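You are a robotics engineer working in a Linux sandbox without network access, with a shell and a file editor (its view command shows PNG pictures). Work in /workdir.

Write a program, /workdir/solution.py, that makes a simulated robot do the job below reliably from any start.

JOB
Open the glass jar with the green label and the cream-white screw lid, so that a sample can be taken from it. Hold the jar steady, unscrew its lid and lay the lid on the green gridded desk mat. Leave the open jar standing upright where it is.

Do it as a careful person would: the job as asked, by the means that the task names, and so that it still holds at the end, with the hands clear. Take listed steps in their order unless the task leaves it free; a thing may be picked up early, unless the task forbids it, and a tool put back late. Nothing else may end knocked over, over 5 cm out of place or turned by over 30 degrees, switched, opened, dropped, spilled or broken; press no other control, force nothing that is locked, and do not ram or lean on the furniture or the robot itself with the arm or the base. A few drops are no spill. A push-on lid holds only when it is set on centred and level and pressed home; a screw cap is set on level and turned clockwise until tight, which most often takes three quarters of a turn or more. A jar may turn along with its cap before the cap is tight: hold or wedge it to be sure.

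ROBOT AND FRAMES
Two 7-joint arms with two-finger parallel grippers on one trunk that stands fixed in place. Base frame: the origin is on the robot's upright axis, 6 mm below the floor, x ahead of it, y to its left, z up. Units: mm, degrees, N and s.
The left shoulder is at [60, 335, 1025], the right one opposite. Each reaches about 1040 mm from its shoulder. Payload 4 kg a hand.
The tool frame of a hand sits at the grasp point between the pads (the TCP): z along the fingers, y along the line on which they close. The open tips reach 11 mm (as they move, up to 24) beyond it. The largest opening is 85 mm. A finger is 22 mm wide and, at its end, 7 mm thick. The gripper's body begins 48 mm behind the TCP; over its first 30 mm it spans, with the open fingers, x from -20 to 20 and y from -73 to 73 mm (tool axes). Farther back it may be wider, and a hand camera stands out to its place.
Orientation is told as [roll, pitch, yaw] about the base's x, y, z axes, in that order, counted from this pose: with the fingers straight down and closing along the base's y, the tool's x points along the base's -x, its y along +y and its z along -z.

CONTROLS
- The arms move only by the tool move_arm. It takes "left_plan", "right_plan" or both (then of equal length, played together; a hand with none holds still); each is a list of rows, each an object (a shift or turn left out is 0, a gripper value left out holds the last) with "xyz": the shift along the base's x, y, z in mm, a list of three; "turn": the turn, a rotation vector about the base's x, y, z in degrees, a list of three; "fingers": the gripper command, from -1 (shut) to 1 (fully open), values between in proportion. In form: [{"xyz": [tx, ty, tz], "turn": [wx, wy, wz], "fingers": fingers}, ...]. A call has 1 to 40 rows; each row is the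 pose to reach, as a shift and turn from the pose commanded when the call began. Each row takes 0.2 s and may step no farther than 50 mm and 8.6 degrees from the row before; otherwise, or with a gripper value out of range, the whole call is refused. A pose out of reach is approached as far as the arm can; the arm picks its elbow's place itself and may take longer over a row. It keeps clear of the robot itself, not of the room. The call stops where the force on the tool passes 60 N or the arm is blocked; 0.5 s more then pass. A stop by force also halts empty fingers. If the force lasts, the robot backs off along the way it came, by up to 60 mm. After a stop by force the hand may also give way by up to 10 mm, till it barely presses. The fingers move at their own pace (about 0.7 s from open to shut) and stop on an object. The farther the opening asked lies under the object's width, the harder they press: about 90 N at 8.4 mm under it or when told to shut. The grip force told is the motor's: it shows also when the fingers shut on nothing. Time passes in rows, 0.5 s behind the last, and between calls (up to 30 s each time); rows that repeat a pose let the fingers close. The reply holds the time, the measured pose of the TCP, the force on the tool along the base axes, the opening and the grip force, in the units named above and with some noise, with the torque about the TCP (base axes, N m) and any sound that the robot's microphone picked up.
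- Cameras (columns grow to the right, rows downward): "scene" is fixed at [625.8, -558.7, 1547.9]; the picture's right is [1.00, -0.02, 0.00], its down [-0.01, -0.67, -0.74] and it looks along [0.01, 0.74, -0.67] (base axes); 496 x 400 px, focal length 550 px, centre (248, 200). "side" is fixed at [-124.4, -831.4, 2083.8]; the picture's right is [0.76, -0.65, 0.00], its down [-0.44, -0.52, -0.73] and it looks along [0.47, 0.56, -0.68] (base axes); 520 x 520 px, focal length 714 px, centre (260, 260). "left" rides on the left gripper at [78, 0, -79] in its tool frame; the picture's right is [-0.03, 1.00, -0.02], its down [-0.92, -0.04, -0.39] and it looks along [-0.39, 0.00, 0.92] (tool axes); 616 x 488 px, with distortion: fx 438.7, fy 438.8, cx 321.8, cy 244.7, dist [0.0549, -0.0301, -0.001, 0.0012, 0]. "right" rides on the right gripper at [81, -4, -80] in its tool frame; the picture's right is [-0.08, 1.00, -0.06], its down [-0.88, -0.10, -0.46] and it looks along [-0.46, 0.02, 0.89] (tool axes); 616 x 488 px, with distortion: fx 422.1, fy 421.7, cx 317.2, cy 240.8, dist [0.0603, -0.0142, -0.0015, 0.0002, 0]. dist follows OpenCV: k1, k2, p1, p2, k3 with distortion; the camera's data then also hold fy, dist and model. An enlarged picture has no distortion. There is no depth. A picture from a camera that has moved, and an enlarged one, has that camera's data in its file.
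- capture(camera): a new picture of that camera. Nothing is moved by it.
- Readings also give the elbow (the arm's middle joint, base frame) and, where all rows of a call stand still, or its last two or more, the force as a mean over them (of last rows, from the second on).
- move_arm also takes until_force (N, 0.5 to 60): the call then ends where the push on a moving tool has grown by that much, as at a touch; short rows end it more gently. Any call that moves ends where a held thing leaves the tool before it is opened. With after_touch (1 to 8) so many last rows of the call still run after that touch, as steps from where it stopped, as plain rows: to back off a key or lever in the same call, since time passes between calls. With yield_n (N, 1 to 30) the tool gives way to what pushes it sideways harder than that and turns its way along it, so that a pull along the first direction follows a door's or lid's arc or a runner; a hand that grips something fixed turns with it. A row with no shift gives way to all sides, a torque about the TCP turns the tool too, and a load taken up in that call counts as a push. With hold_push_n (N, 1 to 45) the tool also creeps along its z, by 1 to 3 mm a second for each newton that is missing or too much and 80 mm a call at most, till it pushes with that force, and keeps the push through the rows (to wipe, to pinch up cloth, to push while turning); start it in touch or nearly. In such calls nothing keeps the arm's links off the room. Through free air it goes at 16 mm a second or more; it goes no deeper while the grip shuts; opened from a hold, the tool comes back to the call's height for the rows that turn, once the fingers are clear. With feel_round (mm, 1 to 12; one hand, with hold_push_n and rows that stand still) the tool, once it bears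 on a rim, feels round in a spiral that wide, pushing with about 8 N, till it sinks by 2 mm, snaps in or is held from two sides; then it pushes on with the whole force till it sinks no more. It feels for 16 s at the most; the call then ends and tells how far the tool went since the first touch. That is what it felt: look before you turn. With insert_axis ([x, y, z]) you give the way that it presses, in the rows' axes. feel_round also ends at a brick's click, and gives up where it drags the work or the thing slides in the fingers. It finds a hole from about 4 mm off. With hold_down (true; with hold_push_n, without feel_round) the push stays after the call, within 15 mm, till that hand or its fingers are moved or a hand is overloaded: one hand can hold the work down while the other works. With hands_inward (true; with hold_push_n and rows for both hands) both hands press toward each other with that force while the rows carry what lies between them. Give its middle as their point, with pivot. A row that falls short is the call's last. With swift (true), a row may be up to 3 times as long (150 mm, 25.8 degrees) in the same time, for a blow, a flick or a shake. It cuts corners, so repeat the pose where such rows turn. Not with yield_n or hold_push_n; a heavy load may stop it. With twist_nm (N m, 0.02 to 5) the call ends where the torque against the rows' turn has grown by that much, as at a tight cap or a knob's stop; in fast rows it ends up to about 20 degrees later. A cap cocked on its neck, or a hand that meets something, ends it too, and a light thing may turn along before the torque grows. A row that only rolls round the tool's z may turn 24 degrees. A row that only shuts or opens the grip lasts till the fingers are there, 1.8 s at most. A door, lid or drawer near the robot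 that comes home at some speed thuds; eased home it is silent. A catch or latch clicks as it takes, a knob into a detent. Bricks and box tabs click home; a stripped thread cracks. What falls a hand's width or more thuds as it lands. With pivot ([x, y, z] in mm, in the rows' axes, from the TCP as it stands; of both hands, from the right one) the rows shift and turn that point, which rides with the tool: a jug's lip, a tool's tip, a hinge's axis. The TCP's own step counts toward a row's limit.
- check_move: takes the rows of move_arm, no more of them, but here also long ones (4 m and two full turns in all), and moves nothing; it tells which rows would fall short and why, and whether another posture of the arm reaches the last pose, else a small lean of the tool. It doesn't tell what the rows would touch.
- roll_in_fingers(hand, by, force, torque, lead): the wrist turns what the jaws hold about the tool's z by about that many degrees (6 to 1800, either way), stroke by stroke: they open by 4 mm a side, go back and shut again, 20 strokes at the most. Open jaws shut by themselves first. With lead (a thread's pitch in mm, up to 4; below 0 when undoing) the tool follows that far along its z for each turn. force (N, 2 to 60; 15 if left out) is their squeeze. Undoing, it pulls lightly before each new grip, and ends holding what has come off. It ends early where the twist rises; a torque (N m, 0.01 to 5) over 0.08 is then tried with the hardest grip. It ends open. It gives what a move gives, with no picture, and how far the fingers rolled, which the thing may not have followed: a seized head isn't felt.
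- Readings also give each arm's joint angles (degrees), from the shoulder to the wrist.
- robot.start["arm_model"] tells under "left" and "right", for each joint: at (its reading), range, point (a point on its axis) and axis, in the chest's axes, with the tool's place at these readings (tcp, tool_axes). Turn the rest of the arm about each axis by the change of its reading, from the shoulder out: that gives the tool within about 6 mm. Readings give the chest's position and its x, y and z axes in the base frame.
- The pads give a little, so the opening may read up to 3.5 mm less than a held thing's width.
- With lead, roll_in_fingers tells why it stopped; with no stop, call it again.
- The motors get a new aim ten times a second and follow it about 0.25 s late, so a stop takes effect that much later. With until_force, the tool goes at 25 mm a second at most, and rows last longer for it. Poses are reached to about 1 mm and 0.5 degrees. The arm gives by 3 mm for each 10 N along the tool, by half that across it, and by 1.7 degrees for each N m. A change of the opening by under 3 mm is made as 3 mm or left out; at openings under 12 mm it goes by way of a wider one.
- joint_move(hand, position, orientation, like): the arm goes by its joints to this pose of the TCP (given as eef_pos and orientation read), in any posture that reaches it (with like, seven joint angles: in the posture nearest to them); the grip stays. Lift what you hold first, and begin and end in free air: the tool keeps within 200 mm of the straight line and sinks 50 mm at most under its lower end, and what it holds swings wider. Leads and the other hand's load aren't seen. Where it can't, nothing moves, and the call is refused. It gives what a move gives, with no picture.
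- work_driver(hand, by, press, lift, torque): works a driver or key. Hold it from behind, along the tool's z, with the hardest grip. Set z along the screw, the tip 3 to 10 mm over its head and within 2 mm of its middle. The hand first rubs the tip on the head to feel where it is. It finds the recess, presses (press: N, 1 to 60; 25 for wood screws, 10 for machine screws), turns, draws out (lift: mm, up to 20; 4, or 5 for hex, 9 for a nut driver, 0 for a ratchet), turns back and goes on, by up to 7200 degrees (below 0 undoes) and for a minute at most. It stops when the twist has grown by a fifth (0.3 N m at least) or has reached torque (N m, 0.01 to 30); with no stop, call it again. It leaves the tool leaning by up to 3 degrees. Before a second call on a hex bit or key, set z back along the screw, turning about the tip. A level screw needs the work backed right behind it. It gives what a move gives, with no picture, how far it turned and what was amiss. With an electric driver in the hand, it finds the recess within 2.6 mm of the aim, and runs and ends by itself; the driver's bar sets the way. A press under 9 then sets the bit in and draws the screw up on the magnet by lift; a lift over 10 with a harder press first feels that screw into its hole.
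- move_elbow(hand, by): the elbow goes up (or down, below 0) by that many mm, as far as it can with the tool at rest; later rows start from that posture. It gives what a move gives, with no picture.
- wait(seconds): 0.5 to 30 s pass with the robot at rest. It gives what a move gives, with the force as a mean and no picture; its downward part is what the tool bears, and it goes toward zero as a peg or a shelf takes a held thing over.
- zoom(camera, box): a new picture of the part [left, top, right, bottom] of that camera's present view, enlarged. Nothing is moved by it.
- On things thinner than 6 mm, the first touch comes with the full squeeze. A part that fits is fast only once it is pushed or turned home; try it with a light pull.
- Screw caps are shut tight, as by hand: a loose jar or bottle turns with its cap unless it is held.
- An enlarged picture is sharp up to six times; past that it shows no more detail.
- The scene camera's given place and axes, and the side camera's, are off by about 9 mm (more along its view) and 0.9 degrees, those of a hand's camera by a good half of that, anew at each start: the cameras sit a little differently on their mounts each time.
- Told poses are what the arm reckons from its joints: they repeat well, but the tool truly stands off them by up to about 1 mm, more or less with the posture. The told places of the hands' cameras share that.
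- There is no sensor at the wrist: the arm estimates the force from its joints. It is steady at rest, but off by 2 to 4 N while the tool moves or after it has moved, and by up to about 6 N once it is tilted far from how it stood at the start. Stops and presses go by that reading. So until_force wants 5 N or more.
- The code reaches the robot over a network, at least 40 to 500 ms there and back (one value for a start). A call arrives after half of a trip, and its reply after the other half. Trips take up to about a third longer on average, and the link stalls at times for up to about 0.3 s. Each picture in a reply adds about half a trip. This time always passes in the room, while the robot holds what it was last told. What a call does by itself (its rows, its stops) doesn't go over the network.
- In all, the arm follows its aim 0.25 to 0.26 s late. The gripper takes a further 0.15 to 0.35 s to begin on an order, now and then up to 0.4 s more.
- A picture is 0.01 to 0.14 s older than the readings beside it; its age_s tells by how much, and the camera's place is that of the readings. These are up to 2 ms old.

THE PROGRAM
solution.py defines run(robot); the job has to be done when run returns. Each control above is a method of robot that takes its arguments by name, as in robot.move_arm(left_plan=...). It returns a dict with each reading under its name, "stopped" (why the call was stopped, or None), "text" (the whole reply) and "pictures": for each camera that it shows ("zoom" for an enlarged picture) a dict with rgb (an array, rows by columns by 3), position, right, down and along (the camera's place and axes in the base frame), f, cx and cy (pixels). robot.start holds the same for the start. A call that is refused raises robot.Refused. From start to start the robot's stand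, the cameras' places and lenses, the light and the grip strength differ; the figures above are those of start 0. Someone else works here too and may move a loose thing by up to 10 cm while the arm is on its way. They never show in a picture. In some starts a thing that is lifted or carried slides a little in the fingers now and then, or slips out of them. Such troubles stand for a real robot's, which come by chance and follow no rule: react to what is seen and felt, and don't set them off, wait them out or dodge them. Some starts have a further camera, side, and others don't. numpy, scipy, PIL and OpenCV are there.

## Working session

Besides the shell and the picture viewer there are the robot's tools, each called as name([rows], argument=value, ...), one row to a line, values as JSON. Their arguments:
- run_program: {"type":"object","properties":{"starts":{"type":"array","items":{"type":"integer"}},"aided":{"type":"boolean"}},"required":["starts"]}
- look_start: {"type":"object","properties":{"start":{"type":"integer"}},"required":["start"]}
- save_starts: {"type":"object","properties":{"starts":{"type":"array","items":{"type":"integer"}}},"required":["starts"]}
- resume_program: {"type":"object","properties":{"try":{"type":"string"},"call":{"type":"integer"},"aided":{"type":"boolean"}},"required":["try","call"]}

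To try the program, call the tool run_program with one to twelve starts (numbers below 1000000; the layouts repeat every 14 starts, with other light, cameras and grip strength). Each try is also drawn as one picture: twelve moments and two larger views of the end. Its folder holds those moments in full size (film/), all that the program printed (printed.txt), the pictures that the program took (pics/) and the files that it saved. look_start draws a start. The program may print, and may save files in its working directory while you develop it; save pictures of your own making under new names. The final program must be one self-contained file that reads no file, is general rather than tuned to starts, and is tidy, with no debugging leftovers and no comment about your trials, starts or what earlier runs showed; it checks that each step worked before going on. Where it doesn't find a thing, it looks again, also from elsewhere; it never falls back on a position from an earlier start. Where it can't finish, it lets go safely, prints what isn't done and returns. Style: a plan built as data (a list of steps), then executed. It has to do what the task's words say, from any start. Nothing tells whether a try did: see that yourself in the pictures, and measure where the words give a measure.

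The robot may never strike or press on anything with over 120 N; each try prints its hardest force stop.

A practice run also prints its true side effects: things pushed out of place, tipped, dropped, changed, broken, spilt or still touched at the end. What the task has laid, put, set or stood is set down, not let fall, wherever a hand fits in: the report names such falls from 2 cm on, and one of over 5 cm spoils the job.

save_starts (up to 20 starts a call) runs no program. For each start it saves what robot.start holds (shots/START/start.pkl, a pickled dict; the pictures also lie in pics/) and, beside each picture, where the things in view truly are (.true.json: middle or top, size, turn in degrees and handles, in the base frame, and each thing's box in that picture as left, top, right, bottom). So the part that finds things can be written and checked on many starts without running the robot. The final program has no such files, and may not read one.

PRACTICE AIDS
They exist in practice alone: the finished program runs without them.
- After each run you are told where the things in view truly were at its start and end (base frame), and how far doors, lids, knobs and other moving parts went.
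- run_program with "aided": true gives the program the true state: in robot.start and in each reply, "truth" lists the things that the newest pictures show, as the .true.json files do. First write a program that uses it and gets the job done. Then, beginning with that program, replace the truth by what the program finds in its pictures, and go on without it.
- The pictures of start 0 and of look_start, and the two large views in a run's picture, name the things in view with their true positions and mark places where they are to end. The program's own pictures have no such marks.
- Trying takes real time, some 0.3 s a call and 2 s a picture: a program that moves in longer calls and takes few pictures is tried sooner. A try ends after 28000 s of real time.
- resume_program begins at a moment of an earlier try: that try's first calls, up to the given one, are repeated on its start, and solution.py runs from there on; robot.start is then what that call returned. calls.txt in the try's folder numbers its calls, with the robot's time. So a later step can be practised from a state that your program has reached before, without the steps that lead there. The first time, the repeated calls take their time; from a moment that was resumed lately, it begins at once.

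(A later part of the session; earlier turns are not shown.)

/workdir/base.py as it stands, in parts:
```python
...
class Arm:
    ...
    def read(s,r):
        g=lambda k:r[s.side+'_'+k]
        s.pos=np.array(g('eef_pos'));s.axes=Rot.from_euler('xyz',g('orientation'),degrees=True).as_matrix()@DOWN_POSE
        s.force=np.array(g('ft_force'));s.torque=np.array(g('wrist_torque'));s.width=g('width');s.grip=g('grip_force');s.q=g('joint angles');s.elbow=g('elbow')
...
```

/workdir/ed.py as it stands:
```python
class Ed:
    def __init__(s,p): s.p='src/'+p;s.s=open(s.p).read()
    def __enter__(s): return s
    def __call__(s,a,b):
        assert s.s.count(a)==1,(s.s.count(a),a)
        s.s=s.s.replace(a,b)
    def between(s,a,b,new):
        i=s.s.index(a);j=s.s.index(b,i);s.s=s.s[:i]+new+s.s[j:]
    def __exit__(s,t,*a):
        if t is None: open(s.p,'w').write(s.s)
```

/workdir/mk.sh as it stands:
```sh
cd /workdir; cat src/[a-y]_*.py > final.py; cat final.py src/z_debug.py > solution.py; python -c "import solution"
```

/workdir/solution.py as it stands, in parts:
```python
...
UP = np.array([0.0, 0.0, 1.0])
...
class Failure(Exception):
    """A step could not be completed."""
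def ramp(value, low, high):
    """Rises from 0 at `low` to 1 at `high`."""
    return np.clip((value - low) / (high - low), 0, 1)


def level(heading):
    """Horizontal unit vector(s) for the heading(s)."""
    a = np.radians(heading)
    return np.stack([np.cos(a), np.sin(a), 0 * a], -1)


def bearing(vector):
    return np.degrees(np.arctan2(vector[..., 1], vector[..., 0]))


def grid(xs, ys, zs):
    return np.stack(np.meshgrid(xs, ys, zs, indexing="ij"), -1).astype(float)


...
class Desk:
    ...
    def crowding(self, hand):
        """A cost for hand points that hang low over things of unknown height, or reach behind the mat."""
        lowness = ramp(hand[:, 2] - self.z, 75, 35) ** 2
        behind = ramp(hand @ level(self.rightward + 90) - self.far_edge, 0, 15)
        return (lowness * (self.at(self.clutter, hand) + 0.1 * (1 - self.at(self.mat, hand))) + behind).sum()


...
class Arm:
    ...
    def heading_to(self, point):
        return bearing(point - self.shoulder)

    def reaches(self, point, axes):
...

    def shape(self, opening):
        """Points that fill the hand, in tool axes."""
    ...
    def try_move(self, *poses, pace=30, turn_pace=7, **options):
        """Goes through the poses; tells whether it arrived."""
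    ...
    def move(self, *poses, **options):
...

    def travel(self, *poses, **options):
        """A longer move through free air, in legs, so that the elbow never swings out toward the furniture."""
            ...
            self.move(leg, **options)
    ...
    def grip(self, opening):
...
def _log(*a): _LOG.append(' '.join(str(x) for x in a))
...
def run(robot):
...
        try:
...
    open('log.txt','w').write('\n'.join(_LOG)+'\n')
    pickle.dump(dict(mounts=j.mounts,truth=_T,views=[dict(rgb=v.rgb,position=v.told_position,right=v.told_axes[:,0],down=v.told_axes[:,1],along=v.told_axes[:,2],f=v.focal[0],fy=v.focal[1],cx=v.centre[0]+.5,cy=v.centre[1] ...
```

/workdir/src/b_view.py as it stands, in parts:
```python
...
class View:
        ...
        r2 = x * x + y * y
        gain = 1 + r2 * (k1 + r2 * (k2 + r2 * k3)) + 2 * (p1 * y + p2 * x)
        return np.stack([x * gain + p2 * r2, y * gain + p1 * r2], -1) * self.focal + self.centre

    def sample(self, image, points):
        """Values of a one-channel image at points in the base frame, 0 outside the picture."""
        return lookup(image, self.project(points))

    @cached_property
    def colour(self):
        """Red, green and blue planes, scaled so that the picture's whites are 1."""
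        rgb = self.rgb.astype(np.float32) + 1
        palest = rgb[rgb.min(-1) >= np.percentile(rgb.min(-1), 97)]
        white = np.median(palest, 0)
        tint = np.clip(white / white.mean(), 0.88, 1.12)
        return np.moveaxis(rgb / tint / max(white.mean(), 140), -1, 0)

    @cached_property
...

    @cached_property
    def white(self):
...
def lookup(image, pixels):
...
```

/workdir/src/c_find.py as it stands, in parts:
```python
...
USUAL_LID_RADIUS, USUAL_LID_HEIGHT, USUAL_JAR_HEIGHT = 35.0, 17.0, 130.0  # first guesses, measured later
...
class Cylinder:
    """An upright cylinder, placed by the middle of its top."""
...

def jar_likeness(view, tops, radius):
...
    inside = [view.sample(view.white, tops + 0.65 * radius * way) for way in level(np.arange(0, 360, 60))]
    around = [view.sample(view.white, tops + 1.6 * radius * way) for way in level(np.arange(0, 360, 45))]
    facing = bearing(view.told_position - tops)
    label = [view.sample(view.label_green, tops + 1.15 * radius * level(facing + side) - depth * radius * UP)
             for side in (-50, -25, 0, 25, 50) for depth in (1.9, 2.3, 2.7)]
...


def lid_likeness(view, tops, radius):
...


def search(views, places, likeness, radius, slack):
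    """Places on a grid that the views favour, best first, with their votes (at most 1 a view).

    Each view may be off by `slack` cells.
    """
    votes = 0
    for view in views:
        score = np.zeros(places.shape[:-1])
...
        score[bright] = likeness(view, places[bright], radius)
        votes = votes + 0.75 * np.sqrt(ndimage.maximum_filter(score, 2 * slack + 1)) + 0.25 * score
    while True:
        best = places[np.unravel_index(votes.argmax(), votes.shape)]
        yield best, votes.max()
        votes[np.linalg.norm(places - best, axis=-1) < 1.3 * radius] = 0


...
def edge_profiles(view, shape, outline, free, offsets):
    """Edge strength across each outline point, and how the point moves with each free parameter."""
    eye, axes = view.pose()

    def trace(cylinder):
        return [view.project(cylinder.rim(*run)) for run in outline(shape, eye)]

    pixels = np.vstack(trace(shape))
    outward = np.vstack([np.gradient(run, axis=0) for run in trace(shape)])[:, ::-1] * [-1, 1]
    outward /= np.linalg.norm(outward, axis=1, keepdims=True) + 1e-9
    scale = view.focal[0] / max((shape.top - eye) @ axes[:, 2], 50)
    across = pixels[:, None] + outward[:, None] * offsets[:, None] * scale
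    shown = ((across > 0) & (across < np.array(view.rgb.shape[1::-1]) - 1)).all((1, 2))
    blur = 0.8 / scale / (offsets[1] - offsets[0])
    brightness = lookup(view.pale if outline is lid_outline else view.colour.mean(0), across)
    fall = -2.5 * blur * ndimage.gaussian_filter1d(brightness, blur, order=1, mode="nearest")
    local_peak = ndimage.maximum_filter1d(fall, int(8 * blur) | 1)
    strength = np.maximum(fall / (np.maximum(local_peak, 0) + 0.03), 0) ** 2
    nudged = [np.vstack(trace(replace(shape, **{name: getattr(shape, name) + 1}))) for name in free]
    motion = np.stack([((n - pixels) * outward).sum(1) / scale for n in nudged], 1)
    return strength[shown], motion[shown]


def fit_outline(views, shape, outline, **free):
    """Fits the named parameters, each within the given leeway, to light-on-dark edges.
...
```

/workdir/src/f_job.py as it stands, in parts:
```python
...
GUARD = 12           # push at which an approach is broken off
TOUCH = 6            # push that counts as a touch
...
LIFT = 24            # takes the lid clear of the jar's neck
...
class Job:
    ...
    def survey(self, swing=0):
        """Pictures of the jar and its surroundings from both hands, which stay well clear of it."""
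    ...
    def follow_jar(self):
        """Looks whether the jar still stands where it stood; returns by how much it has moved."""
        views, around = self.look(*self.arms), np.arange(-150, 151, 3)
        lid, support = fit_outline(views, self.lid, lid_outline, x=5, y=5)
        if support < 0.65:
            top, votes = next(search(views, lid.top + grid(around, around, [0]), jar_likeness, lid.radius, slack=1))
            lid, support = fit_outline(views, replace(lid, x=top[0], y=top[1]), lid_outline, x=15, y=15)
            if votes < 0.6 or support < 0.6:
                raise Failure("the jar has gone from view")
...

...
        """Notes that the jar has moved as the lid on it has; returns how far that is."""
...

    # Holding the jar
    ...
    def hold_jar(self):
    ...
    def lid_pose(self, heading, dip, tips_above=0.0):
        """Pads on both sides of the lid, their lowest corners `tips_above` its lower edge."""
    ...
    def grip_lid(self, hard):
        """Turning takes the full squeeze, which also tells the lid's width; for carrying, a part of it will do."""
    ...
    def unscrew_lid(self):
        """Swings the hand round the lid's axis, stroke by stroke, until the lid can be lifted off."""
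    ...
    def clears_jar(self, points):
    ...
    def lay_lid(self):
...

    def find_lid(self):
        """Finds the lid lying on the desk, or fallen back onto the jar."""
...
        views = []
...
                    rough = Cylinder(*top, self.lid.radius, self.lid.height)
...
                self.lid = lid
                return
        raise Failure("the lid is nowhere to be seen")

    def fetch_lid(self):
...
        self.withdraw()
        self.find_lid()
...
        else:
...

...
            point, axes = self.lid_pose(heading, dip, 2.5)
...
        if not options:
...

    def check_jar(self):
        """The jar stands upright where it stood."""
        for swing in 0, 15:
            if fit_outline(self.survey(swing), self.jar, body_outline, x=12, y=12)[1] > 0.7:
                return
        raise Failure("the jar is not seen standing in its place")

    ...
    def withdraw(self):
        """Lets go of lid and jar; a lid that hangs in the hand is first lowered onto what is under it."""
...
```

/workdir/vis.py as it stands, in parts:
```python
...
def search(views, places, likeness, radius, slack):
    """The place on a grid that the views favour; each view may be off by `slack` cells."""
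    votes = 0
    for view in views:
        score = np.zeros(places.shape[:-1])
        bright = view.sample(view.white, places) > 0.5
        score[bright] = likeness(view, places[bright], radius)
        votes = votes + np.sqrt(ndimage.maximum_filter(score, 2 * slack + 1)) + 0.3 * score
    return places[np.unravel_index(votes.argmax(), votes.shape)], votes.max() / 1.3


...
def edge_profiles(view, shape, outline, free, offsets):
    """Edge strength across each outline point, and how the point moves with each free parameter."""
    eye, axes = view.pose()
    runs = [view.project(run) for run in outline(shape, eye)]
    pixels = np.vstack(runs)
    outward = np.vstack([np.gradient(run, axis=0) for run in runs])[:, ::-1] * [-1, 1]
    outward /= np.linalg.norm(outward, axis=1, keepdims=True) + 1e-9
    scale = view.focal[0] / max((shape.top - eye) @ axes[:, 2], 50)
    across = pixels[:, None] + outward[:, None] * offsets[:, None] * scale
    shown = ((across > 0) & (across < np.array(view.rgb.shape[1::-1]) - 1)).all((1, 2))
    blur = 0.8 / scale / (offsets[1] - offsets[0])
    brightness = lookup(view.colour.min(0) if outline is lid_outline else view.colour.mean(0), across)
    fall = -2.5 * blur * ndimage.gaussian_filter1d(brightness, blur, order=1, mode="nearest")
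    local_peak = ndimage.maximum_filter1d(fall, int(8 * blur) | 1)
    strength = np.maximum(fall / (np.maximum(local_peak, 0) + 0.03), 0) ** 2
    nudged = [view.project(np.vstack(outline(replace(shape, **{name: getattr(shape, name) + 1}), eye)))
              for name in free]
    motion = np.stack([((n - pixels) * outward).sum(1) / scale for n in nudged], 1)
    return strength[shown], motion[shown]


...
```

```bash
cd /workdir && python - <<'EOF'
from ed import Ed
with Ed('b_view.py') as rep:
    rep("""    @cached_property
    def white(self):
        low, high = self.colour.min(0), self.colour.max(0)
        return ramp(low, 0.45, 0.7) * ramp(low / high, 0.68, 0.82)
""","""    @cached_property
    def pale(self):
        return self.colour.min(0)

    @cached_property
    def white(self):
        return ramp(self.pale, 0.45, 0.7) * ramp(self.pale / self.colour.max(0), 0.68, 0.82)
""")
with Ed('c_find.py') as rep:
    rep.between("def lid_likeness","def search",'''def jar_likeness(view, tops, radius):
    """How much each place looks like the middle of a white lid over a green label."""
    inside = [view.sample(view.white, tops + 0.65 * radius * way) for way in level(np.arange(0, 360, 60))]
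    around = [view.sample(view.white, tops + 1.6 * radius * way) for way in level(np.arange(0, 360, 45))]
    facing = bearing(view.told_position - tops)
    label = [view.sample(view.label_green, tops + 1.15 * radius * level(facing + side) - depth * radius * UP)
             for side in (-50, -25, 0, 25, 50) for depth in (1.9, 2.3, 2.7)]
    lid = (view.sample(view.white, tops) > 0.5) * np.mean(inside, 0) ** 3 * (1 - np.mean(around, 0))
    return lid * ramp(np.mean(label, 0), 0, 0.45)


def lid_likeness(view, tops, radius):
    """How much each place looks like the middle of a loose lid, either way up: a disc paler than what is round it."""
    facing, steps = bearing(view.told_position - tops), []
    for side in range(-170, 180, 20):
        way, wall = level(facing + side), USUAL_LID_HEIGHT * (abs(side) < 90)
        inside, outside = tops + 0.8 * radius * way, tops + 1.2 * radius * way - wall * UP
        steps.append(ramp(view.sample(view.pale, inside) - view.sample(view.pale, outside), 0.04, 0.25))
    return np.mean(steps, 0) ** 6


''')
    rep("bright = view.sample(view.white, places) > 0.5","bright = view.sample(view.pale, places) > 0.35")
    rep("lookup(view.colour.min(0) if","lookup(view.pale if")
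with Ed('f_job.py') as rep:
    rep("""        moved = np.linalg.norm(lid.top - self.lid.top)
        self.lid, self.jar = lid, replace(self.jar, x=lid.x, y=lid.y)
        return moved
""","""        return self.move_with_lid(lid)

    def move_with_lid(self, lid):
        \"\"\"Notes that the jar has moved as the lid on it has; returns how far that is.\"\"\"
        shift = lid.top - self.lid.top
        self.lid, self.jar = lid, replace(self.jar, x=self.jar.x + shift[0], y=self.jar.y + shift[1])
        return np.linalg.norm(shift)
""")
    rep("""            self.lid, self.jar = lid, replace(self.jar, x=lid.x, y=lid.y)
        return support""","""            self.move_with_lid(lid)
        return support""")
    rep.between("    def find_lid(self):","    def check_jar(self):",'''    def find_lid(self):
        """Finds the lid lying on the desk, or fallen back onto the jar."""
        around, resting = np.arange(-300, 301, 3), self.desk.z + self.lid.height
        places = grid(self.jar.x + around, self.jar.y + around, [resting, resting + 9, self.jar.z + 10])
        views = []
        for swing in 0, -15, 12:
            views += self.survey(swing)
            fits = [(None, 0)]
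            for top, _ in itertools.islice(search(views, places, lid_likeness, self.lid.radius, slack=0), 6):
                seeing = [view for view in views if self.clears_jar(np.linspace(view.told_position, top, 60))]
                if len(seeing) >= 2:
                    rough = Cylinder(*top, self.lid.radius, self.lid.height)
                    fits.append(fit_outline(seeing, rough, lid_outline, x=10, y=10, z=10))
            lid, support = max(fits, key=lambda fit: fit[1])
            if support > 0.8 - 0.06 * len(views):   # the more views, the less a stray thing can fit them all
                self.lid = lid
                return
        raise Failure("the lid is nowhere to be seen")

    def fetch_lid(self):
        """Takes the lid up again from where it has come to lie."""
        self.withdraw()
        self.find_lid()
        if self.lid.z > self.jar.z - 15:
            self.hold_jar()
            self.unscrew_lid()
        else:
            self.pick_up_lid()

    def pick_up_lid(self):
        """Lifts the lid off the desk, and above the jar unless it lies well to the left of it."""
        arm, desk = self.turner, self.desk
        aside = (self.jar.top - self.lid.top) @ level(desk.rightward) > self.jar.radius + self.lid.radius
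        rise = 40 if aside else self.jar.z + LIFT - self.lid.z
        hand, straight, options = arm.shape(self.lid_opening), arm.heading_to(self.lid.top), []
        for dip, heading in itertools.product(range(70, 34, -5), np.arange(desk.rightward - 10, straight + 20, 5)):
            point, axes = self.lid_pose(heading, dip, 2.5)
            points = point + hand @ axes.T
            if arm.reaches(point, axes) and arm.reaches(point + rise * UP, axes) and self.clears_jar(points):
                options.append((desk.crowding(points) + abs(dip - 58) + 0.2 * abs(heading - straight), point, axes))
        if not options:
            raise Failure("the lid lies out of reach")
        _, point, axes = min(options, key=lambda option: option[0])
        backward = -level(bearing(axes[:, 2]))
        arm.travel((np.r_[point[:2], self.jar.z + 45] + 40 * backward, axes))
        arm.move((point + rise * UP, axes), until_force=GUARD)
        arm.try_move((point, axes), pace=4, until_force=TOUCH)
        self.grip_lid(hard=False)
        self.lid_lifted = True
        self.lid.z += rise
        arm.move((arm.point + rise * UP, axes), pace=10)

''')
EOF
cat > src/zz_drop.py <<'EOF'

# drop trials
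_run2=run
def run(robot):
    _run2(robot)
    j=_JOB[0];rng=np.random.default_rng(int(j.jar.x*100));arm=j.turner;out=[];keep=[]
    for k in range(7):
        _log('TRIAL',k)
        try:
            j.pick_up_lid()
            arm.shift((j.jar.z+LIFT+3-j.lid.z)*UP);j.lid.z=j.jar.z+LIFT+3
            t=[.85,.3,.55,1,.1,.7,.45][(k+int(j.jar.x*100))%7];d=(j.jar.top-j.lid.top)*[1,1,0]*t
            arm.shift(d,pace=15)
            arm.try_move((arm.point+3*UP,Rotation.from_rotvec(arm.axes[:,1]*rng.uniform(-8,8),degrees=True).as_matrix()@arm.axes))
            arm.grip(j.lid_opening);j.lid_lifted=False
        except Exception as e: out.append('prep '+repr(e));break
        msgs=[];n0=len(j.views);ok=False
        for a in range(3):
            try: j.lay_lid();ok=True;break
            except Exception as e:
                msgs.append(str(e) if isinstance(e,Failure) else traceback.format_exc()[-400:])
                with suppress(Exception): j.withdraw()
        keep.append(np.hstack([v.rgb[::2,::2,::-1] for v in j.views[n0:n0+2]]))
        out.append(f'{t} {"ok" if ok else "FAIL"} {msgs or ""}')
        if not ok: break
    print('; '.join(out));cv2.imwrite('drops.png',np.vstack(keep))
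    open('log.txt','w').write('\n'.join(_LOG)+'\n')
    pickle.dump(dict(mounts=j.mounts,truth=_T,views=[dict(rgb=v.rgb,position=v.told_position,right=v.told_axes[:,0],down=v.told_axes[:,1],along=v.told_axes[:,2],f=v.focal[0],fy=v.focal[1],cx=v.centre[0]+.5,cy=v.centre[1]+.5,dist=v.distortion,tool=v.tool,arm=int(np.shares_memory(v.mount,j.mounts[1]))) for v in j.views[-20:]]),open('d.pkl','wb'))
EOF
sh mk.sh && cat src/zz_drop.py >> solution.py
```

```text
(no output)
```

run_program(starts=[106,107,109,56], aided=true)

```text
start 106: the program ran to its end; ended at 743 s after 451 calls; force stops 0; side effects: mayonnaise jar/cap was dropped, not set down; picture: runs/017_start106/film.png
truly, at the start (base frame, mm): mayonnaise jar middle [881.0, 26.0, 822.0], turned -45.0 degrees; key case middle [655.0, 405.0, 1182.0], turned -45.0 degrees; pocket notebook middle [583.0, 288.0, 774.0], turned -37.0 degrees; pocket notebook middle [580.0, 291.0, 766.0], turned -45.0 degrees; pocket notebook middle [577.0, 293.0, 757.0], turned -53.0 degrees; desk thermometer middle [677.0, 137.0, 772.0], turned -52.0 degrees; coiled headphone lead middle [734.0, 482.0, 1135.0], turned -45.0 degrees; folded glasses middle [712.0, 184.0, 771.0], turned -40.0 degrees
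truly, at the end (base frame, mm): mayonnaise jar middle [881.0, 28.0, 822.0], turned -44.0 degrees; keyboard space key middle [933.0, 179.0, 886.0], slid to -0.0 (shut 0.0, open 2.0); desk thermometer middle [677.0, 137.0, 772.0], turned -52.0 degrees; lid middle [809.0, 102.0, 764.0], turned -60.0 degrees; keyboard x key middle [907.0, 238.0, 886.0], slid to -0.0 (shut 0.0, open 2.0); keyboard c key middle [919.0, 225.0, 886.0], slid to -0.0 (shut 0.0, open 2.0); keyboard w key middle [894.0, 251.0, 886.0], slid to -0.0 (shut 0.0, open 2.0); folded glasses middle [712.0, 184.0, 771.0], turned -40.0 degrees; keyboard v key middle [932.0, 212.0, 886.0], slid to -0.0 (shut 0.0, open 2.0); keyboard b key middle [945.0, 199.0, 886.0], slid to -0.0 (shut 0.0, open 2.0); pin box lid middle [804.0, 254.0, 815.0], turned -45.0 degrees; keyboard n key middle [958.0, 186.0, 886.0], slid to -0.0 (shut 0.0, open 2.0); keyboard s key middle [915.0, 255.0, 886.0], slid to -0.0 (shut 0.0, open 2.0); keyboard d key middle [928.0, 242.0, 886.0], slid to -0.0 (shut 0.0, open 2.0); keyboard q key middle [903.0, 268.0, 886.0], slid to -0.0 (shut 0.0, open 2.0); keyboard f key middle [941.0, 229.0, 886.0], slid to -0.0 (shut 0.0, open 2.0)
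truly, parts that move: keyboard w key slides from 0 (shut) to 2 (open) mm: -0 at the start, -0 to -0 on the way, -0 at the end; keyboard space key slides from 0 (shut) to 2 (open) mm: -0 at the start, -0 to -0 on the way, -0 at the end; keyboard v key slides from 0 (shut) to 2 (open) mm: -0 at the start, -0 to -0 on the way, -0 at the end; keyboard c key slides from 0 (shut) to 2 (open) mm: -0 at the start, -0 to -0 on the way, -0 at the end; keyboard b key slides from 0 (shut) to 2 (open) mm: -0 at the start, -0 to -0 on the way, -0 at the end; keyboard x key slides from 0 (shut) to 2 (open) mm: -0 at the start, -0 to -0 on the way, -0 at the end; keyboard n key slides from 0 (shut) to 2 (open) mm: -0 at the start, -0 to -0 on the way, -0 at the end; keyboard f key slides from 0 (shut) to 2 (open) mm: -0 at the start, -0 to -0 on the way, -0 at the end
Done: the jar stands open and its lid lies on the mat.
0.55 ok ; 1 ok ; 0.55 ok ; 1 ok ; 0.1 ok ; 0.7 ok ; 0.45 ok

start 107: the program ran to its end; ended at 1130 s after 823 calls; force stops 0; side effects: mayonnaise jar/cap was dropped, not set down; picture: runs/017_start107/film.png
truly, at the start (base frame, mm): mayonnaise jar middle [808.0, 19.0, 836.0], turned -84.0 degrees; lid middle [808.0, 19.0, 891.0], turned -84.0 degrees; colour pencil middle [780.0, -344.0, 770.0], turned 178.0 degrees; computer mouse middle [841.0, -115.0, 794.0], turned -14.0 degrees; desk thermometer middle [722.0, 230.0, 783.0], turned -84.0 degrees; desk lamp head middle [846.0, -368.0, 1288.0], turned to -0.0 degrees (shut -70.0, open 15.0)
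truly, at the end (base frame, mm): mayonnaise jar middle [804.0, 7.0, 836.0], turned -65.0 degrees; computer mouse middle [841.0, -115.0, 794.0], turned -13.0 degrees; drawing tablet middle [841.0, -70.0, 772.0], turned -83.0 degrees; gridded desk mat middle [840.0, -124.0, 766.0], turned -84.0 degrees; lid middle [807.0, 128.0, 775.0], turned 12.0 degrees; desk thermometer middle [722.0, 230.0, 783.0], turned -84.0 degrees; keyboard space key middle [945.0, 108.0, 900.0], slid to -0.0 (shut 0.0, open 2.0); folded glasses middle [772.0, 251.0, 786.0], turned -79.0 degrees; keyboard n key middle [970.0, 98.0, 900.0], slid to -0.0 (shut 0.0, open 2.0); keyboard b key middle [968.0, 116.0, 900.0], slid to -0.0 (shut 0.0, open 2.0); keyboard v key middle [965.0, 135.0, 900.0], slid to -0.0 (shut 0.0, open 2.0); keyboard scan key middle [1018.0, -80.0, 900.0], slid to -0.0 (shut 0.0, open 2.0); keyboard c key middle [963.0, 153.0, 900.0], slid to -0.0 (shut 0.0, open 2.0); keyboard middle [991.0, 25.0, 891.0], turned -84.0 degrees; keyboard x key middle [961.0, 171.0, 900.0], slid to -0.0 (shut 0.0, open 2.0); keyboard m key middle [995.0, 32.0, 900.0], slid to -0.0 (shut 0.0, open 2.0)
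truly, parts that move: desk lamp head turns from -70 (shut) to 15 (open) degrees: -0 at the start, -0 to -0 on the way, -0 at the end; keyboard space key slides from 0 (shut) to 2 (open) mm: -0 at the start, -0 to -0 on the way, -0 at the end; keyboard n key slides from 0 (shut) to 2 (open) mm: -0 at the start, -0 to -0 on the way, -0 at the end; keyboard b key slides from 0 (shut) to 2 (open) mm: -0 at the start, -0 to -0 on the way, -0 at the end; keyboard v key slides from 0 (shut) to 2 (open) mm: -0 at the start, -0 to -0 on the way, -0 at the end; keyboard c key slides from 0 (shut) to 2 (open) mm: -0 at the start, -0 to -0 on the way, -0 at the end; keyboard x key slides from 0 (shut) to 2 (open) mm: -0 at the start, -0 to -0 on the way, -0 at the end; keyboard j key slides from 0 (shut) to 2 (open) mm: -0 at the start, -0 to -0 on the way, -0 at the end
Done: the jar stands open and its lid lies on the mat.
1 ok ['the lid does not come off']; 1 ok ; 0.1 ok ; 0.7 ok ; 0.45 ok ; 0.85 ok ; 0.3 ok

start 109: the program ran to its end; ended at 951 s after 704 calls; force stops 0; side effects: mayonnaise jar/cap was dropped, not set down; picture: runs/017_start109/film.png
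truly, at the start (base frame, mm): mayonnaise jar middle [874.0, 38.0, 816.0], turned -44.0 degrees; key case middle [645.0, 402.0, 1164.0], turned -44.0 degrees; pocket notebook middle [587.0, 289.0, 766.0], turned -48.0 degrees; pocket notebook middle [585.0, 292.0, 758.0], turned -56.0 degrees; pocket notebook middle [583.0, 295.0, 750.0], turned -64.0 degrees; coiled headphone lead middle [720.0, 479.0, 1118.0], turned -44.0 degrees; crumpled tissue middle [706.0, 329.0, 767.0], its own corners [[641.0, 359.0, 781.0], [659.0, 361.0, 750.0], [754.0, 285.0, 757.0], [756.0, 286.0, 787.0]], 28% lying open; folded glasses middle [706.0, 187.0, 764.0], turned -39.0 degrees; coiled phone lead middle [710.0, 300.0, 756.0], turned -44.0 degrees; desk thermometer middle [690.0, 130.0, 765.0], turned -53.0 degrees; felt pen middle [744.0, 477.0, 847.0], turned -51.0 degrees; pin box lid middle [794.0, 258.0, 805.0], turned -44.0 degrees; felt pen middle [762.0, 459.0, 833.0], turned -50.0 degrees; felt pen middle [731.0, 498.0, 826.0], turned -51.0 degrees; felt pen middle [769.0, 467.0, 836.0], turned -42.0 degrees; felt pen middle [749.0, 515.0, 835.0], turned -50.0 degrees
truly, at the end (base frame, mm): mayonnaise jar middle [870.0, 48.0, 816.0], turned 30.0 degrees; desk thermometer middle [690.0, 130.0, 765.0], turned -53.0 degrees; lid middle [843.0, 104.0, 783.0], turned -162.0 degrees; keyboard space key middle [921.0, 188.0, 875.0], slid to -0.0 (shut 0.0, open 2.0); folded glasses middle [705.0, 187.0, 764.0], turned -40.0 degrees; keyboard x key middle [894.0, 245.0, 875.0], slid to -0.0 (shut 0.0, open 2.0); keyboard c key middle [907.0, 233.0, 875.0], slid to -0.0 (shut 0.0, open 2.0); keyboard w key middle [881.0, 257.0, 875.0], slid to -0.0 (shut 0.0, open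 2.0); keyboard v key middle [920.0, 220.0, 875.0], slid to -0.0 (shut 0.0, open 2.0); keyboard b key middle [933.0, 208.0, 875.0], slid to -0.0 (shut 0.0, open 2.0); computer mouse middle [978.0, -36.0, 772.0], turned 26.0 degrees; keyboard n key middle [945.0, 196.0, 875.0], slid to -0.0 (shut 0.0, open 2.0); pin box lid middle [805.0, 267.0, 805.0], turned -33.0 degrees; drawing tablet middle [952.0, -5.0, 752.0], turned -43.0 degrees; keyboard s key middle [902.0, 262.0, 875.0], slid to -0.0 (shut 0.0, open 2.0); keyboard d key middle [915.0, 249.0, 875.0], slid to -0.0 (shut 0.0, open 2.0)
truly, parts that move: keyboard w key slides from 0 (shut) to 2 (open) mm: -0 at the start, -0 to -0 on the way, -0 at the end; keyboard x key slides from 0 (shut) to 2 (open) mm: -0 at the start, -0 to -0 on the way, -0 at the end; keyboard q key slides from 0 (shut) to 2 (open) mm: -0 at the start, -0 to -0 on the way, -0 at the end; keyboard space key slides from 0 (shut) to 2 (open) mm: -0 at the start, -0 to -0 on the way, -0 at the end; keyboard c key slides from 0 (shut) to 2 (open) mm: -0 at the start, -0 to -0 on the way, -0 at the end; keyboard v key slides from 0 (shut) to 2 (open) mm: -0 at the start, -0 to -0 on the way, -0 at the end; keyboard b key slides from 0 (shut) to 2 (open) mm: -0 at the start, -0 to -0 on the way, -0 at the end; keyboard n key slides from 0 (shut) to 2 (open) mm: -0 at the start, -0 to -0 on the way, -0 at the end
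Done: the jar stands open and its lid lies on the mat.
1 ok ; 0.55 ok ['the left hand could not get to its place', 'the hand did not close on the lid']; 1 ok ; 0.7 ok ; 0.45 ok ; 0.85 ok ; 0.3 FAIL ['the lid is nowhere to be seen', 'the lid is nowhere to be seen', 'the lid is nowhere to be seen']

start 56: the program ran to its end; ended at 625 s after 417 calls; force stops 0; side effects: mayonnaise jar/cap was dropped, not set down; picture: runs/017_start56/film.png
truly, at the start (base frame, mm): mayonnaise jar middle [859.0, -45.0, 836.0], turned -49.0 degrees; pocket notebook middle [575.0, 232.0, 788.0], turned -41.0 degrees; pocket notebook middle [573.0, 235.0, 778.0], turned -49.0 degrees; pocket notebook middle [570.0, 238.0, 769.0], turned -57.0 degrees; key case middle [654.0, 345.0, 1194.0], turned -49.0 degrees; desk thermometer middle [672.0, 64.0, 786.0], turned -39.0 degrees; folded glasses middle [699.0, 121.0, 783.0], turned -44.0 degrees; crumpled tissue middle [698.0, 271.0, 792.0], its own corners [[651.0, 327.0, 797.0], [671.0, 303.0, 772.0], [735.0, 216.0, 785.0], [708.0, 210.0, 816.0]], 27% lying open; coiled phone lead middle [713.0, 236.0, 774.0], turned -49.0 degrees; lid middle [859.0, -45.0, 892.0], turned -49.0 degrees; pin box lid middle [803.0, 194.0, 826.0], turned -34.0 degrees; coiled headphone lead middle [737.0, 418.0, 1146.0], turned -49.0 degrees; pin box middle [803.0, 194.0, 798.0], turned -34.0 degrees
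truly, at the end (base frame, mm): mayonnaise jar middle [860.0, -45.0, 836.0], turned -48.0 degrees; keyboard space key middle [919.0, 104.0, 897.0], slid to -0.0 (shut 0.0, open 2.0); desk thermometer middle [672.0, 64.0, 786.0], turned -39.0 degrees; keyboard x key middle [896.0, 164.0, 897.0], slid to -0.0 (shut 0.0, open 2.0); keyboard c key middle [908.0, 151.0, 897.0], slid to -0.0 (shut 0.0, open 2.0); keyboard w key middle [884.0, 178.0, 897.0], slid to -0.0 (shut 0.0, open 2.0); keyboard v key middle [920.0, 137.0, 897.0], slid to -0.0 (shut 0.0, open 2.0); lid middle [791.0, 43.0, 775.0], turned -105.0 degrees; keyboard b key middle [933.0, 123.0, 897.0], slid to -0.0 (shut 0.0, open 2.0); folded glasses middle [695.0, 125.0, 783.0], turned -42.0 degrees; keyboard n key middle [945.0, 110.0, 897.0], slid to -0.0 (shut 0.0, open 2.0); keyboard d key middle [918.0, 167.0, 897.0], slid to -0.0 (shut 0.0, open 2.0); keyboard s key middle [906.0, 181.0, 897.0], slid to -0.0 (shut 0.0, open 2.0); keyboard f key middle [930.0, 154.0, 897.0], slid to -0.0 (shut 0.0, open 2.0); keyboard q key middle [894.0, 195.0, 897.0], slid to -0.0 (shut 0.0, open 2.0); pin box lid middle [803.0, 194.0, 826.0], turned -34.0 degrees
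truly, parts that move: keyboard w key slides from 0 (shut) to 2 (open) mm: -0 at the start, -0 to -0 on the way, -0 at the end; keyboard space key slides from 0 (shut) to 2 (open) mm: -0 at the start, -0 to -0 on the way, -0 at the end; keyboard c key slides from 0 (shut) to 2 (open) mm: -0 at the start, -0 to -0 on the way, -0 at the end; keyboard v key slides from 0 (shut) to 2 (open) mm: -0 at the start, -0 to -0 on the way, -0 at the end; keyboard x key slides from 0 (shut) to 2 (open) mm: -0 at the start, -0 to -0 on the way, -0 at the end; keyboard b key slides from 0 (shut) to 2 (open) mm: -0 at the start, -0 to -0 on the way, -0 at the end; keyboard n key slides from 0 (shut) to 2 (open) mm: -0 at the start, -0 to -0 on the way, -0 at the end; keyboard f key slides from 0 (shut) to 2 (open) mm: -0 at the start, -0 to -0 on the way, -0 at the end
Done: the jar stands open and its lid lies on the mat.
0.45 ok ; 0.85 ok ; 0.3 ok ; 0.55 ok ; 1 ok ; 0.1 ok ; 0.7 ok
```

```bash
cd /workdir && python - <<'EOF'
import re
for r in '017_start107','017_start109':
    T=open(f'runs/{r}/log.txt').read().split('TRIAL')[1:]
    for k,t in enumerate(T):
        L=t.splitlines()
        f=[re.sub(' +',' ',l) for l in L if 'FIT' in l and 'lid_outline' in l]
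        n=f[0].split()[0];f=[x for x in f if x.split()[0]==n]
        b=max(f,key=lambda l:float(re.search(r' q (\S+)',l)[1]))
        tz=[float(x) for x in re.findall(r' l n.* Tz (\S+)',t)]
        print(r[-3:],k,b[b.index(' q '):],'strokes',t.count('lid_gives'),'Tz',min(tz),'stops',len(re.findall(r'24\.\].*stopped',t)),re.findall('FAILURE (.*)',t)[:2])
EOF
```

```text
107 0  q 0.98 err [-0.9 0.1 -0.6] [67.0, 67.0, 16.0] -166.0 0 strokes 26 Tz -3.62 stops 0 ['the lid does not come off']
107 1  q 0.62 err [-66.6 -97.5 93.3] [67.0, 67.0, 16.0] 33.0 167 strokes 0 Tz -0.31 stops 0 []
107 2  q 0.88 err [ 0.5 1. -8.2] [67.0, 67.0, 16.0] 30.0 170 strokes 0 Tz -0.38 stops 0 []
107 3  q 0.89 err [ -0.4 -0.1 -11.1] [67.0, 67.0, 16.0] -30.0 11 strokes 0 Tz -0.25 stops 0 []
107 4  q 0.55 err [ 30.3 -216.5 4.6] [67.0, 67.0, 16.0] -2.0 0 strokes 0 Tz -0.39 stops 0 []
107 5  q 0.60 err [-40.9 -82.8 97.2] [67.0, 67.0, 16.0] -32.0 166 strokes 0 Tz -0.29 stops 0 []
107 6  q 0.61 err [-12.2 -87.5 93. ] [67.0, 67.0, 16.0] -13.0 167 strokes 0 Tz -0.31 stops 0 []
109 0  q 0.93 err [ 2.1 0.5 -0.7] [71.0, 71.0, 16.0] -123.0 0 strokes 11 Tz -3.96 stops 0 []
109 1  q 1.00 err [ 1.8 1.8 -3.2] [71.0, 71.0, 16.0] 153.0 177 strokes 0 Tz -0.37 stops 0 ['the left hand could not get to its place', 'the hand did not close on the lid']
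109 2  q 0.91 err [ 2. -0.1 1.7] [71.0, 71.0, 16.0] 133.0 180 strokes 1 Tz -0.33 stops 0 []
109 3  q 1.00 err [ 1.3 -0. -1.6] [71.0, 71.0, 16.0] -76.0 0 strokes 0 Tz -0.35 stops 0 []
109 4  q 1.00 err [1.8 0.1 1.4] [71.0, 71.0, 16.0] 139.0 180 strokes 0 Tz -0.31 stops 0 []
109 5  q 0.98 err [ 0.5 -0.5 2.5] [71.0, 71.0, 16.0] 151.0 180 strokes 1 Tz -0.34 stops 0 []
109 6  q 0.40 err [99.7 84.8 57.7] [71.0, 71.0, 16.0] -162.0 113 strokes 0 Tz -0.36 stops 0 ['the lid is nowhere to be seen', 'the lid is nowhere to be seen']
```

```bash
cd /workdir && python -c "
import cv2,numpy as np
a=cv2.imread('runs/017_start107/drops.png');b=cv2.imread('runs/017_start109/drops.png');h=244
cv2.imwrite('m2.png',np.vstack([np.hstack([a[:h],b[:h]]),np.hstack([b[h:2*h],b[6*h:]])]))"
```

```text
(no output)
```

View /workdir/m2.png

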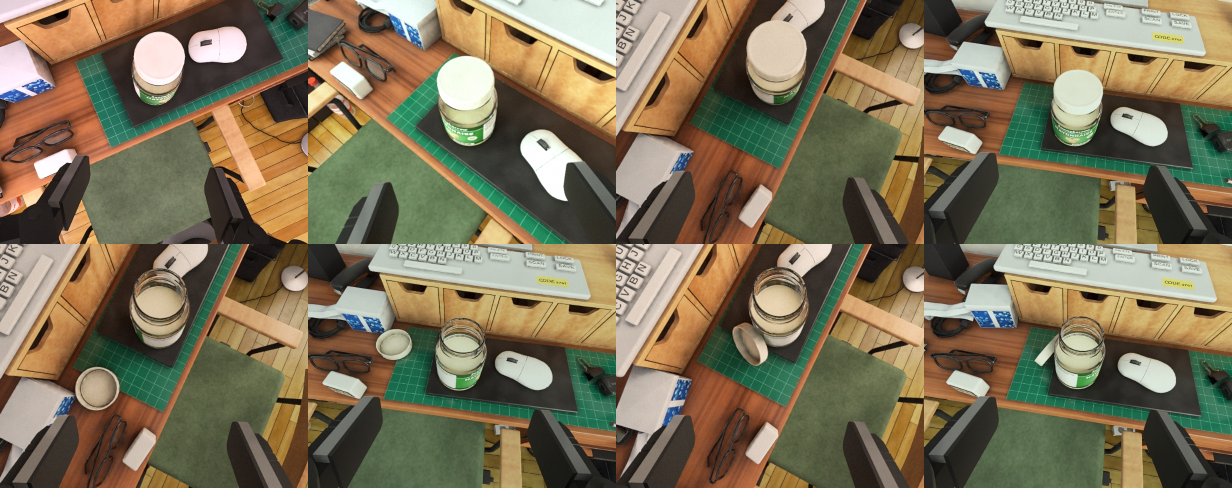

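```bash
cd /workdir && for r in 107 109; do awk '/TRIAL 0/{f=1} f' runs/017_start$r/log.txt | grep -m1 -A3 "grip 0" | tr -s ' ' | sed -E 's/ q \[[^|]*\|oF/ oF/' | cut -c1-150; done; cat > solution.py <<'EOF'
import numpy as np
def run(robot):
    def show(t,r):
        c=robot.capture(camera='right');T={x['name']:x for x in c['truth']}
        print(t,r['left_eef_pos'][2],r['left_ft_force'],r['left_width'],(r['stopped'] or '')[:40],[(T[n]['centre'],T[n]['yaw'],T[n]['tilt']) for n in('lid','mayonnaise jar') if n in T])
    show('s',robot.start)
    for i in range(6):
        show(i,robot.move_arm(left_plan=[{"xyz":[0,0,2]},{"xyz":[0,0,4]}]))
EOF
```

```text
#221 283.3 l n1 grip 0 p [805.9 21.5 901.7] F [4.7 1.9 1.7] Tz -0.6 w 66.9/56 oF [-1.8 -3.4 1.7] ow 78.7 
#222 285.4 l n8 [-1.2 -1.4 0.5] p [797.2 10.7 901.9] F [-3.1 2.2 3.7] Tz -3.61 w 66.9/56 oF [ 7.4 -1.2 3.8] ow 78.1 
#223 286.6 l n3 [0. 0. 6.] p [797. 11.3 902. ] F [-2.1 1.5 -2. ] Tz -3.62 w 66.9/56 oF [ 6. -1.1 3.8] ow 78.1 
#224 287.8 l n3 [ 0. 0. -6.] p [801.8 14.1 903. ] F [-2.9 -2.4 2.6] Tz -0.53 w 66.9/55 oF [3.9 2.4 1.1] ow 78.1 
#235 306.3 l n1 grip 0 p [872.1 40.8 882.3] F [-2.7 -0.3 -1.9] Tz -0.25 w 70.0/75 oF [ 3.3 -2.2 -4.5] ow 80.9 
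#236 308.1 l n5 [-0.7 -1. 0.3] p [860.5 32.6 882.9] F [-18.2 0.9 1. ] Tz -3.35 w 70.0/75 oF [18. -5. 2.3] ow 81.5 
#237 309.3 l n3 [0. 0. 6.] p [860.2 33.2 883.1] F [-16.8 0.6 -4. ] Tz -3.33 w 70.0/75 oF [16.8 -4.8 2.3] ow 81.5 
#238 310.4 l n3 [ 0. 0. -6.] p [860.2 33.2 883.2] F [-18.5 1.9 0.8] Tz -3.4 w 70.0/75 oF [18.3 -4.3 2.4] ow 81.5 
```

resume_program(try="017_start107", call=221, aided=true)

```text
start 107: the program ran to its end; ended at 291 s after 13 calls; force stops 0; side effects: mayonnaise jar is still touched; mayonnaise jar/cap is still touched; picture: runs/018_start107/film.png
truly, at the start (base frame, mm): mayonnaise jar middle [808.0, 19.0, 836.0], turned -84.0 degrees; lid middle [808.0, 19.0, 891.0], turned -84.0 degrees; colour pencil middle [780.0, -344.0, 770.0], turned 178.0 degrees; computer mouse middle [841.0, -115.0, 794.0], turned -14.0 degrees; desk thermometer middle [722.0, 230.0, 783.0], turned -84.0 degrees; desk lamp head middle [846.0, -368.0, 1288.0], turned to -0.0 degrees (shut -70.0, open 15.0)
truly, at the end (base frame, mm): mayonnaise jar middle [808.0, 19.0, 836.0], turned -84.0 degrees; lid middle [807.0, 18.0, 917.0], turned -167.0 degrees; drawing tablet middle [841.0, -70.0, 772.0], turned -83.0 degrees; computer mouse middle [841.0, -115.0, 794.0], turned -14.0 degrees; gridded desk mat middle [840.0, -124.0, 766.0], turned -84.0 degrees; keyboard space key middle [945.0, 108.0, 900.0], slid to -0.0 (shut 0.0, open 2.0); keyboard n key middle [970.0, 98.0, 900.0], slid to -0.0 (shut 0.0, open 2.0); keyboard middle [991.0, 25.0, 891.0], turned -84.0 degrees; keyboard b key middle [968.0, 116.0, 900.0], slid to -0.0 (shut 0.0, open 2.0); keyboard l key middle [993.0, 50.0, 900.0], slid to -0.0 (shut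 0.0, open 2.0); keyboard m key middle [995.0, 32.0, 900.0], slid to -0.0 (shut 0.0, open 2.0); keyboard k key middle [991.0, 69.0, 900.0], slid to -0.0 (shut 0.0, open 2.0); keyboard j key middle [989.0, 87.0, 900.0], slid to -0.0 (shut 0.0, open 2.0); keyboard v key middle [965.0, 135.0, 900.0], slid to -0.0 (shut 0.0, open 2.0); keyboard h key middle [987.0, 106.0, 900.0], slid to -0.0 (shut 0.0, open 2.0); keyboard c key middle [963.0, 153.0, 900.0], slid to -0.0 (shut 0.0, open 2.0)
truly, parts that move: desk lamp head turns from -70 (shut) to 15 (open) degrees: -0 at the start, -0 to -0 on the way, -0 at the end; keyboard space key slides from 0 (shut) to 2 (open) mm: -0 at the start, -0 to -0 on the way, -0 at the end; keyboard n key slides from 0 (shut) to 2 (open) mm: -0 at the start, -0 to -0 on the way, -0 at the end; keyboard b key slides from 0 (shut) to 2 (open) mm: -0 at the start, -0 to -0 on the way, -0 at the end; keyboard v key slides from 0 (shut) to 2 (open) mm: -0 at the start, -0 to -0 on the way, -0 at the end; keyboard c key slides from 0 (shut) to 2 (open) mm: -0 at the start, -0 to -0 on the way, -0 at the end; keyboard x key slides from 0 (shut) to 2 (open) mm: -0 at the start, -0 to -0 on the way, -0 at the end; keyboard j key slides from 0 (shut) to 2 (open) mm: -0 at the start, -0 to -0 on the way, -0 at the end
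s 901.7 [4.7, 1.9, 1.7] 66.9  [([808.0, 19.0, 894.0], -167.0, 0), ([808.0, 19.0, 836.0], -84.0, 0)]
0 901.7 [4.7, 1.0, -3.3] 66.9  [([808.0, 19.0, 894.0], -167.0, 0), ([808.0, 19.0, 836.0], -84.0, 0)]
1 908.3 [2.7, 2.6, 0.1] 66.9  [([807.0, 18.0, 900.0], -167.0, 0), ([808.0, 19.0, 836.0], -84.0, 0)]
2 912.2 [1.9, 3.0, -0.5] 66.9  [([807.0, 18.0, 904.0], -167.0, 0), ([808.0, 19.0, 836.0], -84.0, 0)]
3 916.2 [2.8, 2.4, -1.1] 66.9  [([807.0, 18.0, 908.0], -167.0, 0), ([808.0, 19.0, 836.0], -84.0, 0)]
4 919.8 [1.7, 2.3, -1.1] 66.9  [([807.0, 18.0, 912.0], -167.0, 0), ([808.0, 19.0, 836.0], -84.0, 0)]
5 925.2 [1.3, 3.1, -0.7] 66.9  [([807.0, 18.0, 917.0], -167.0, 0), ([808.0, 19.0, 836.0], -84.0, 0)]
```

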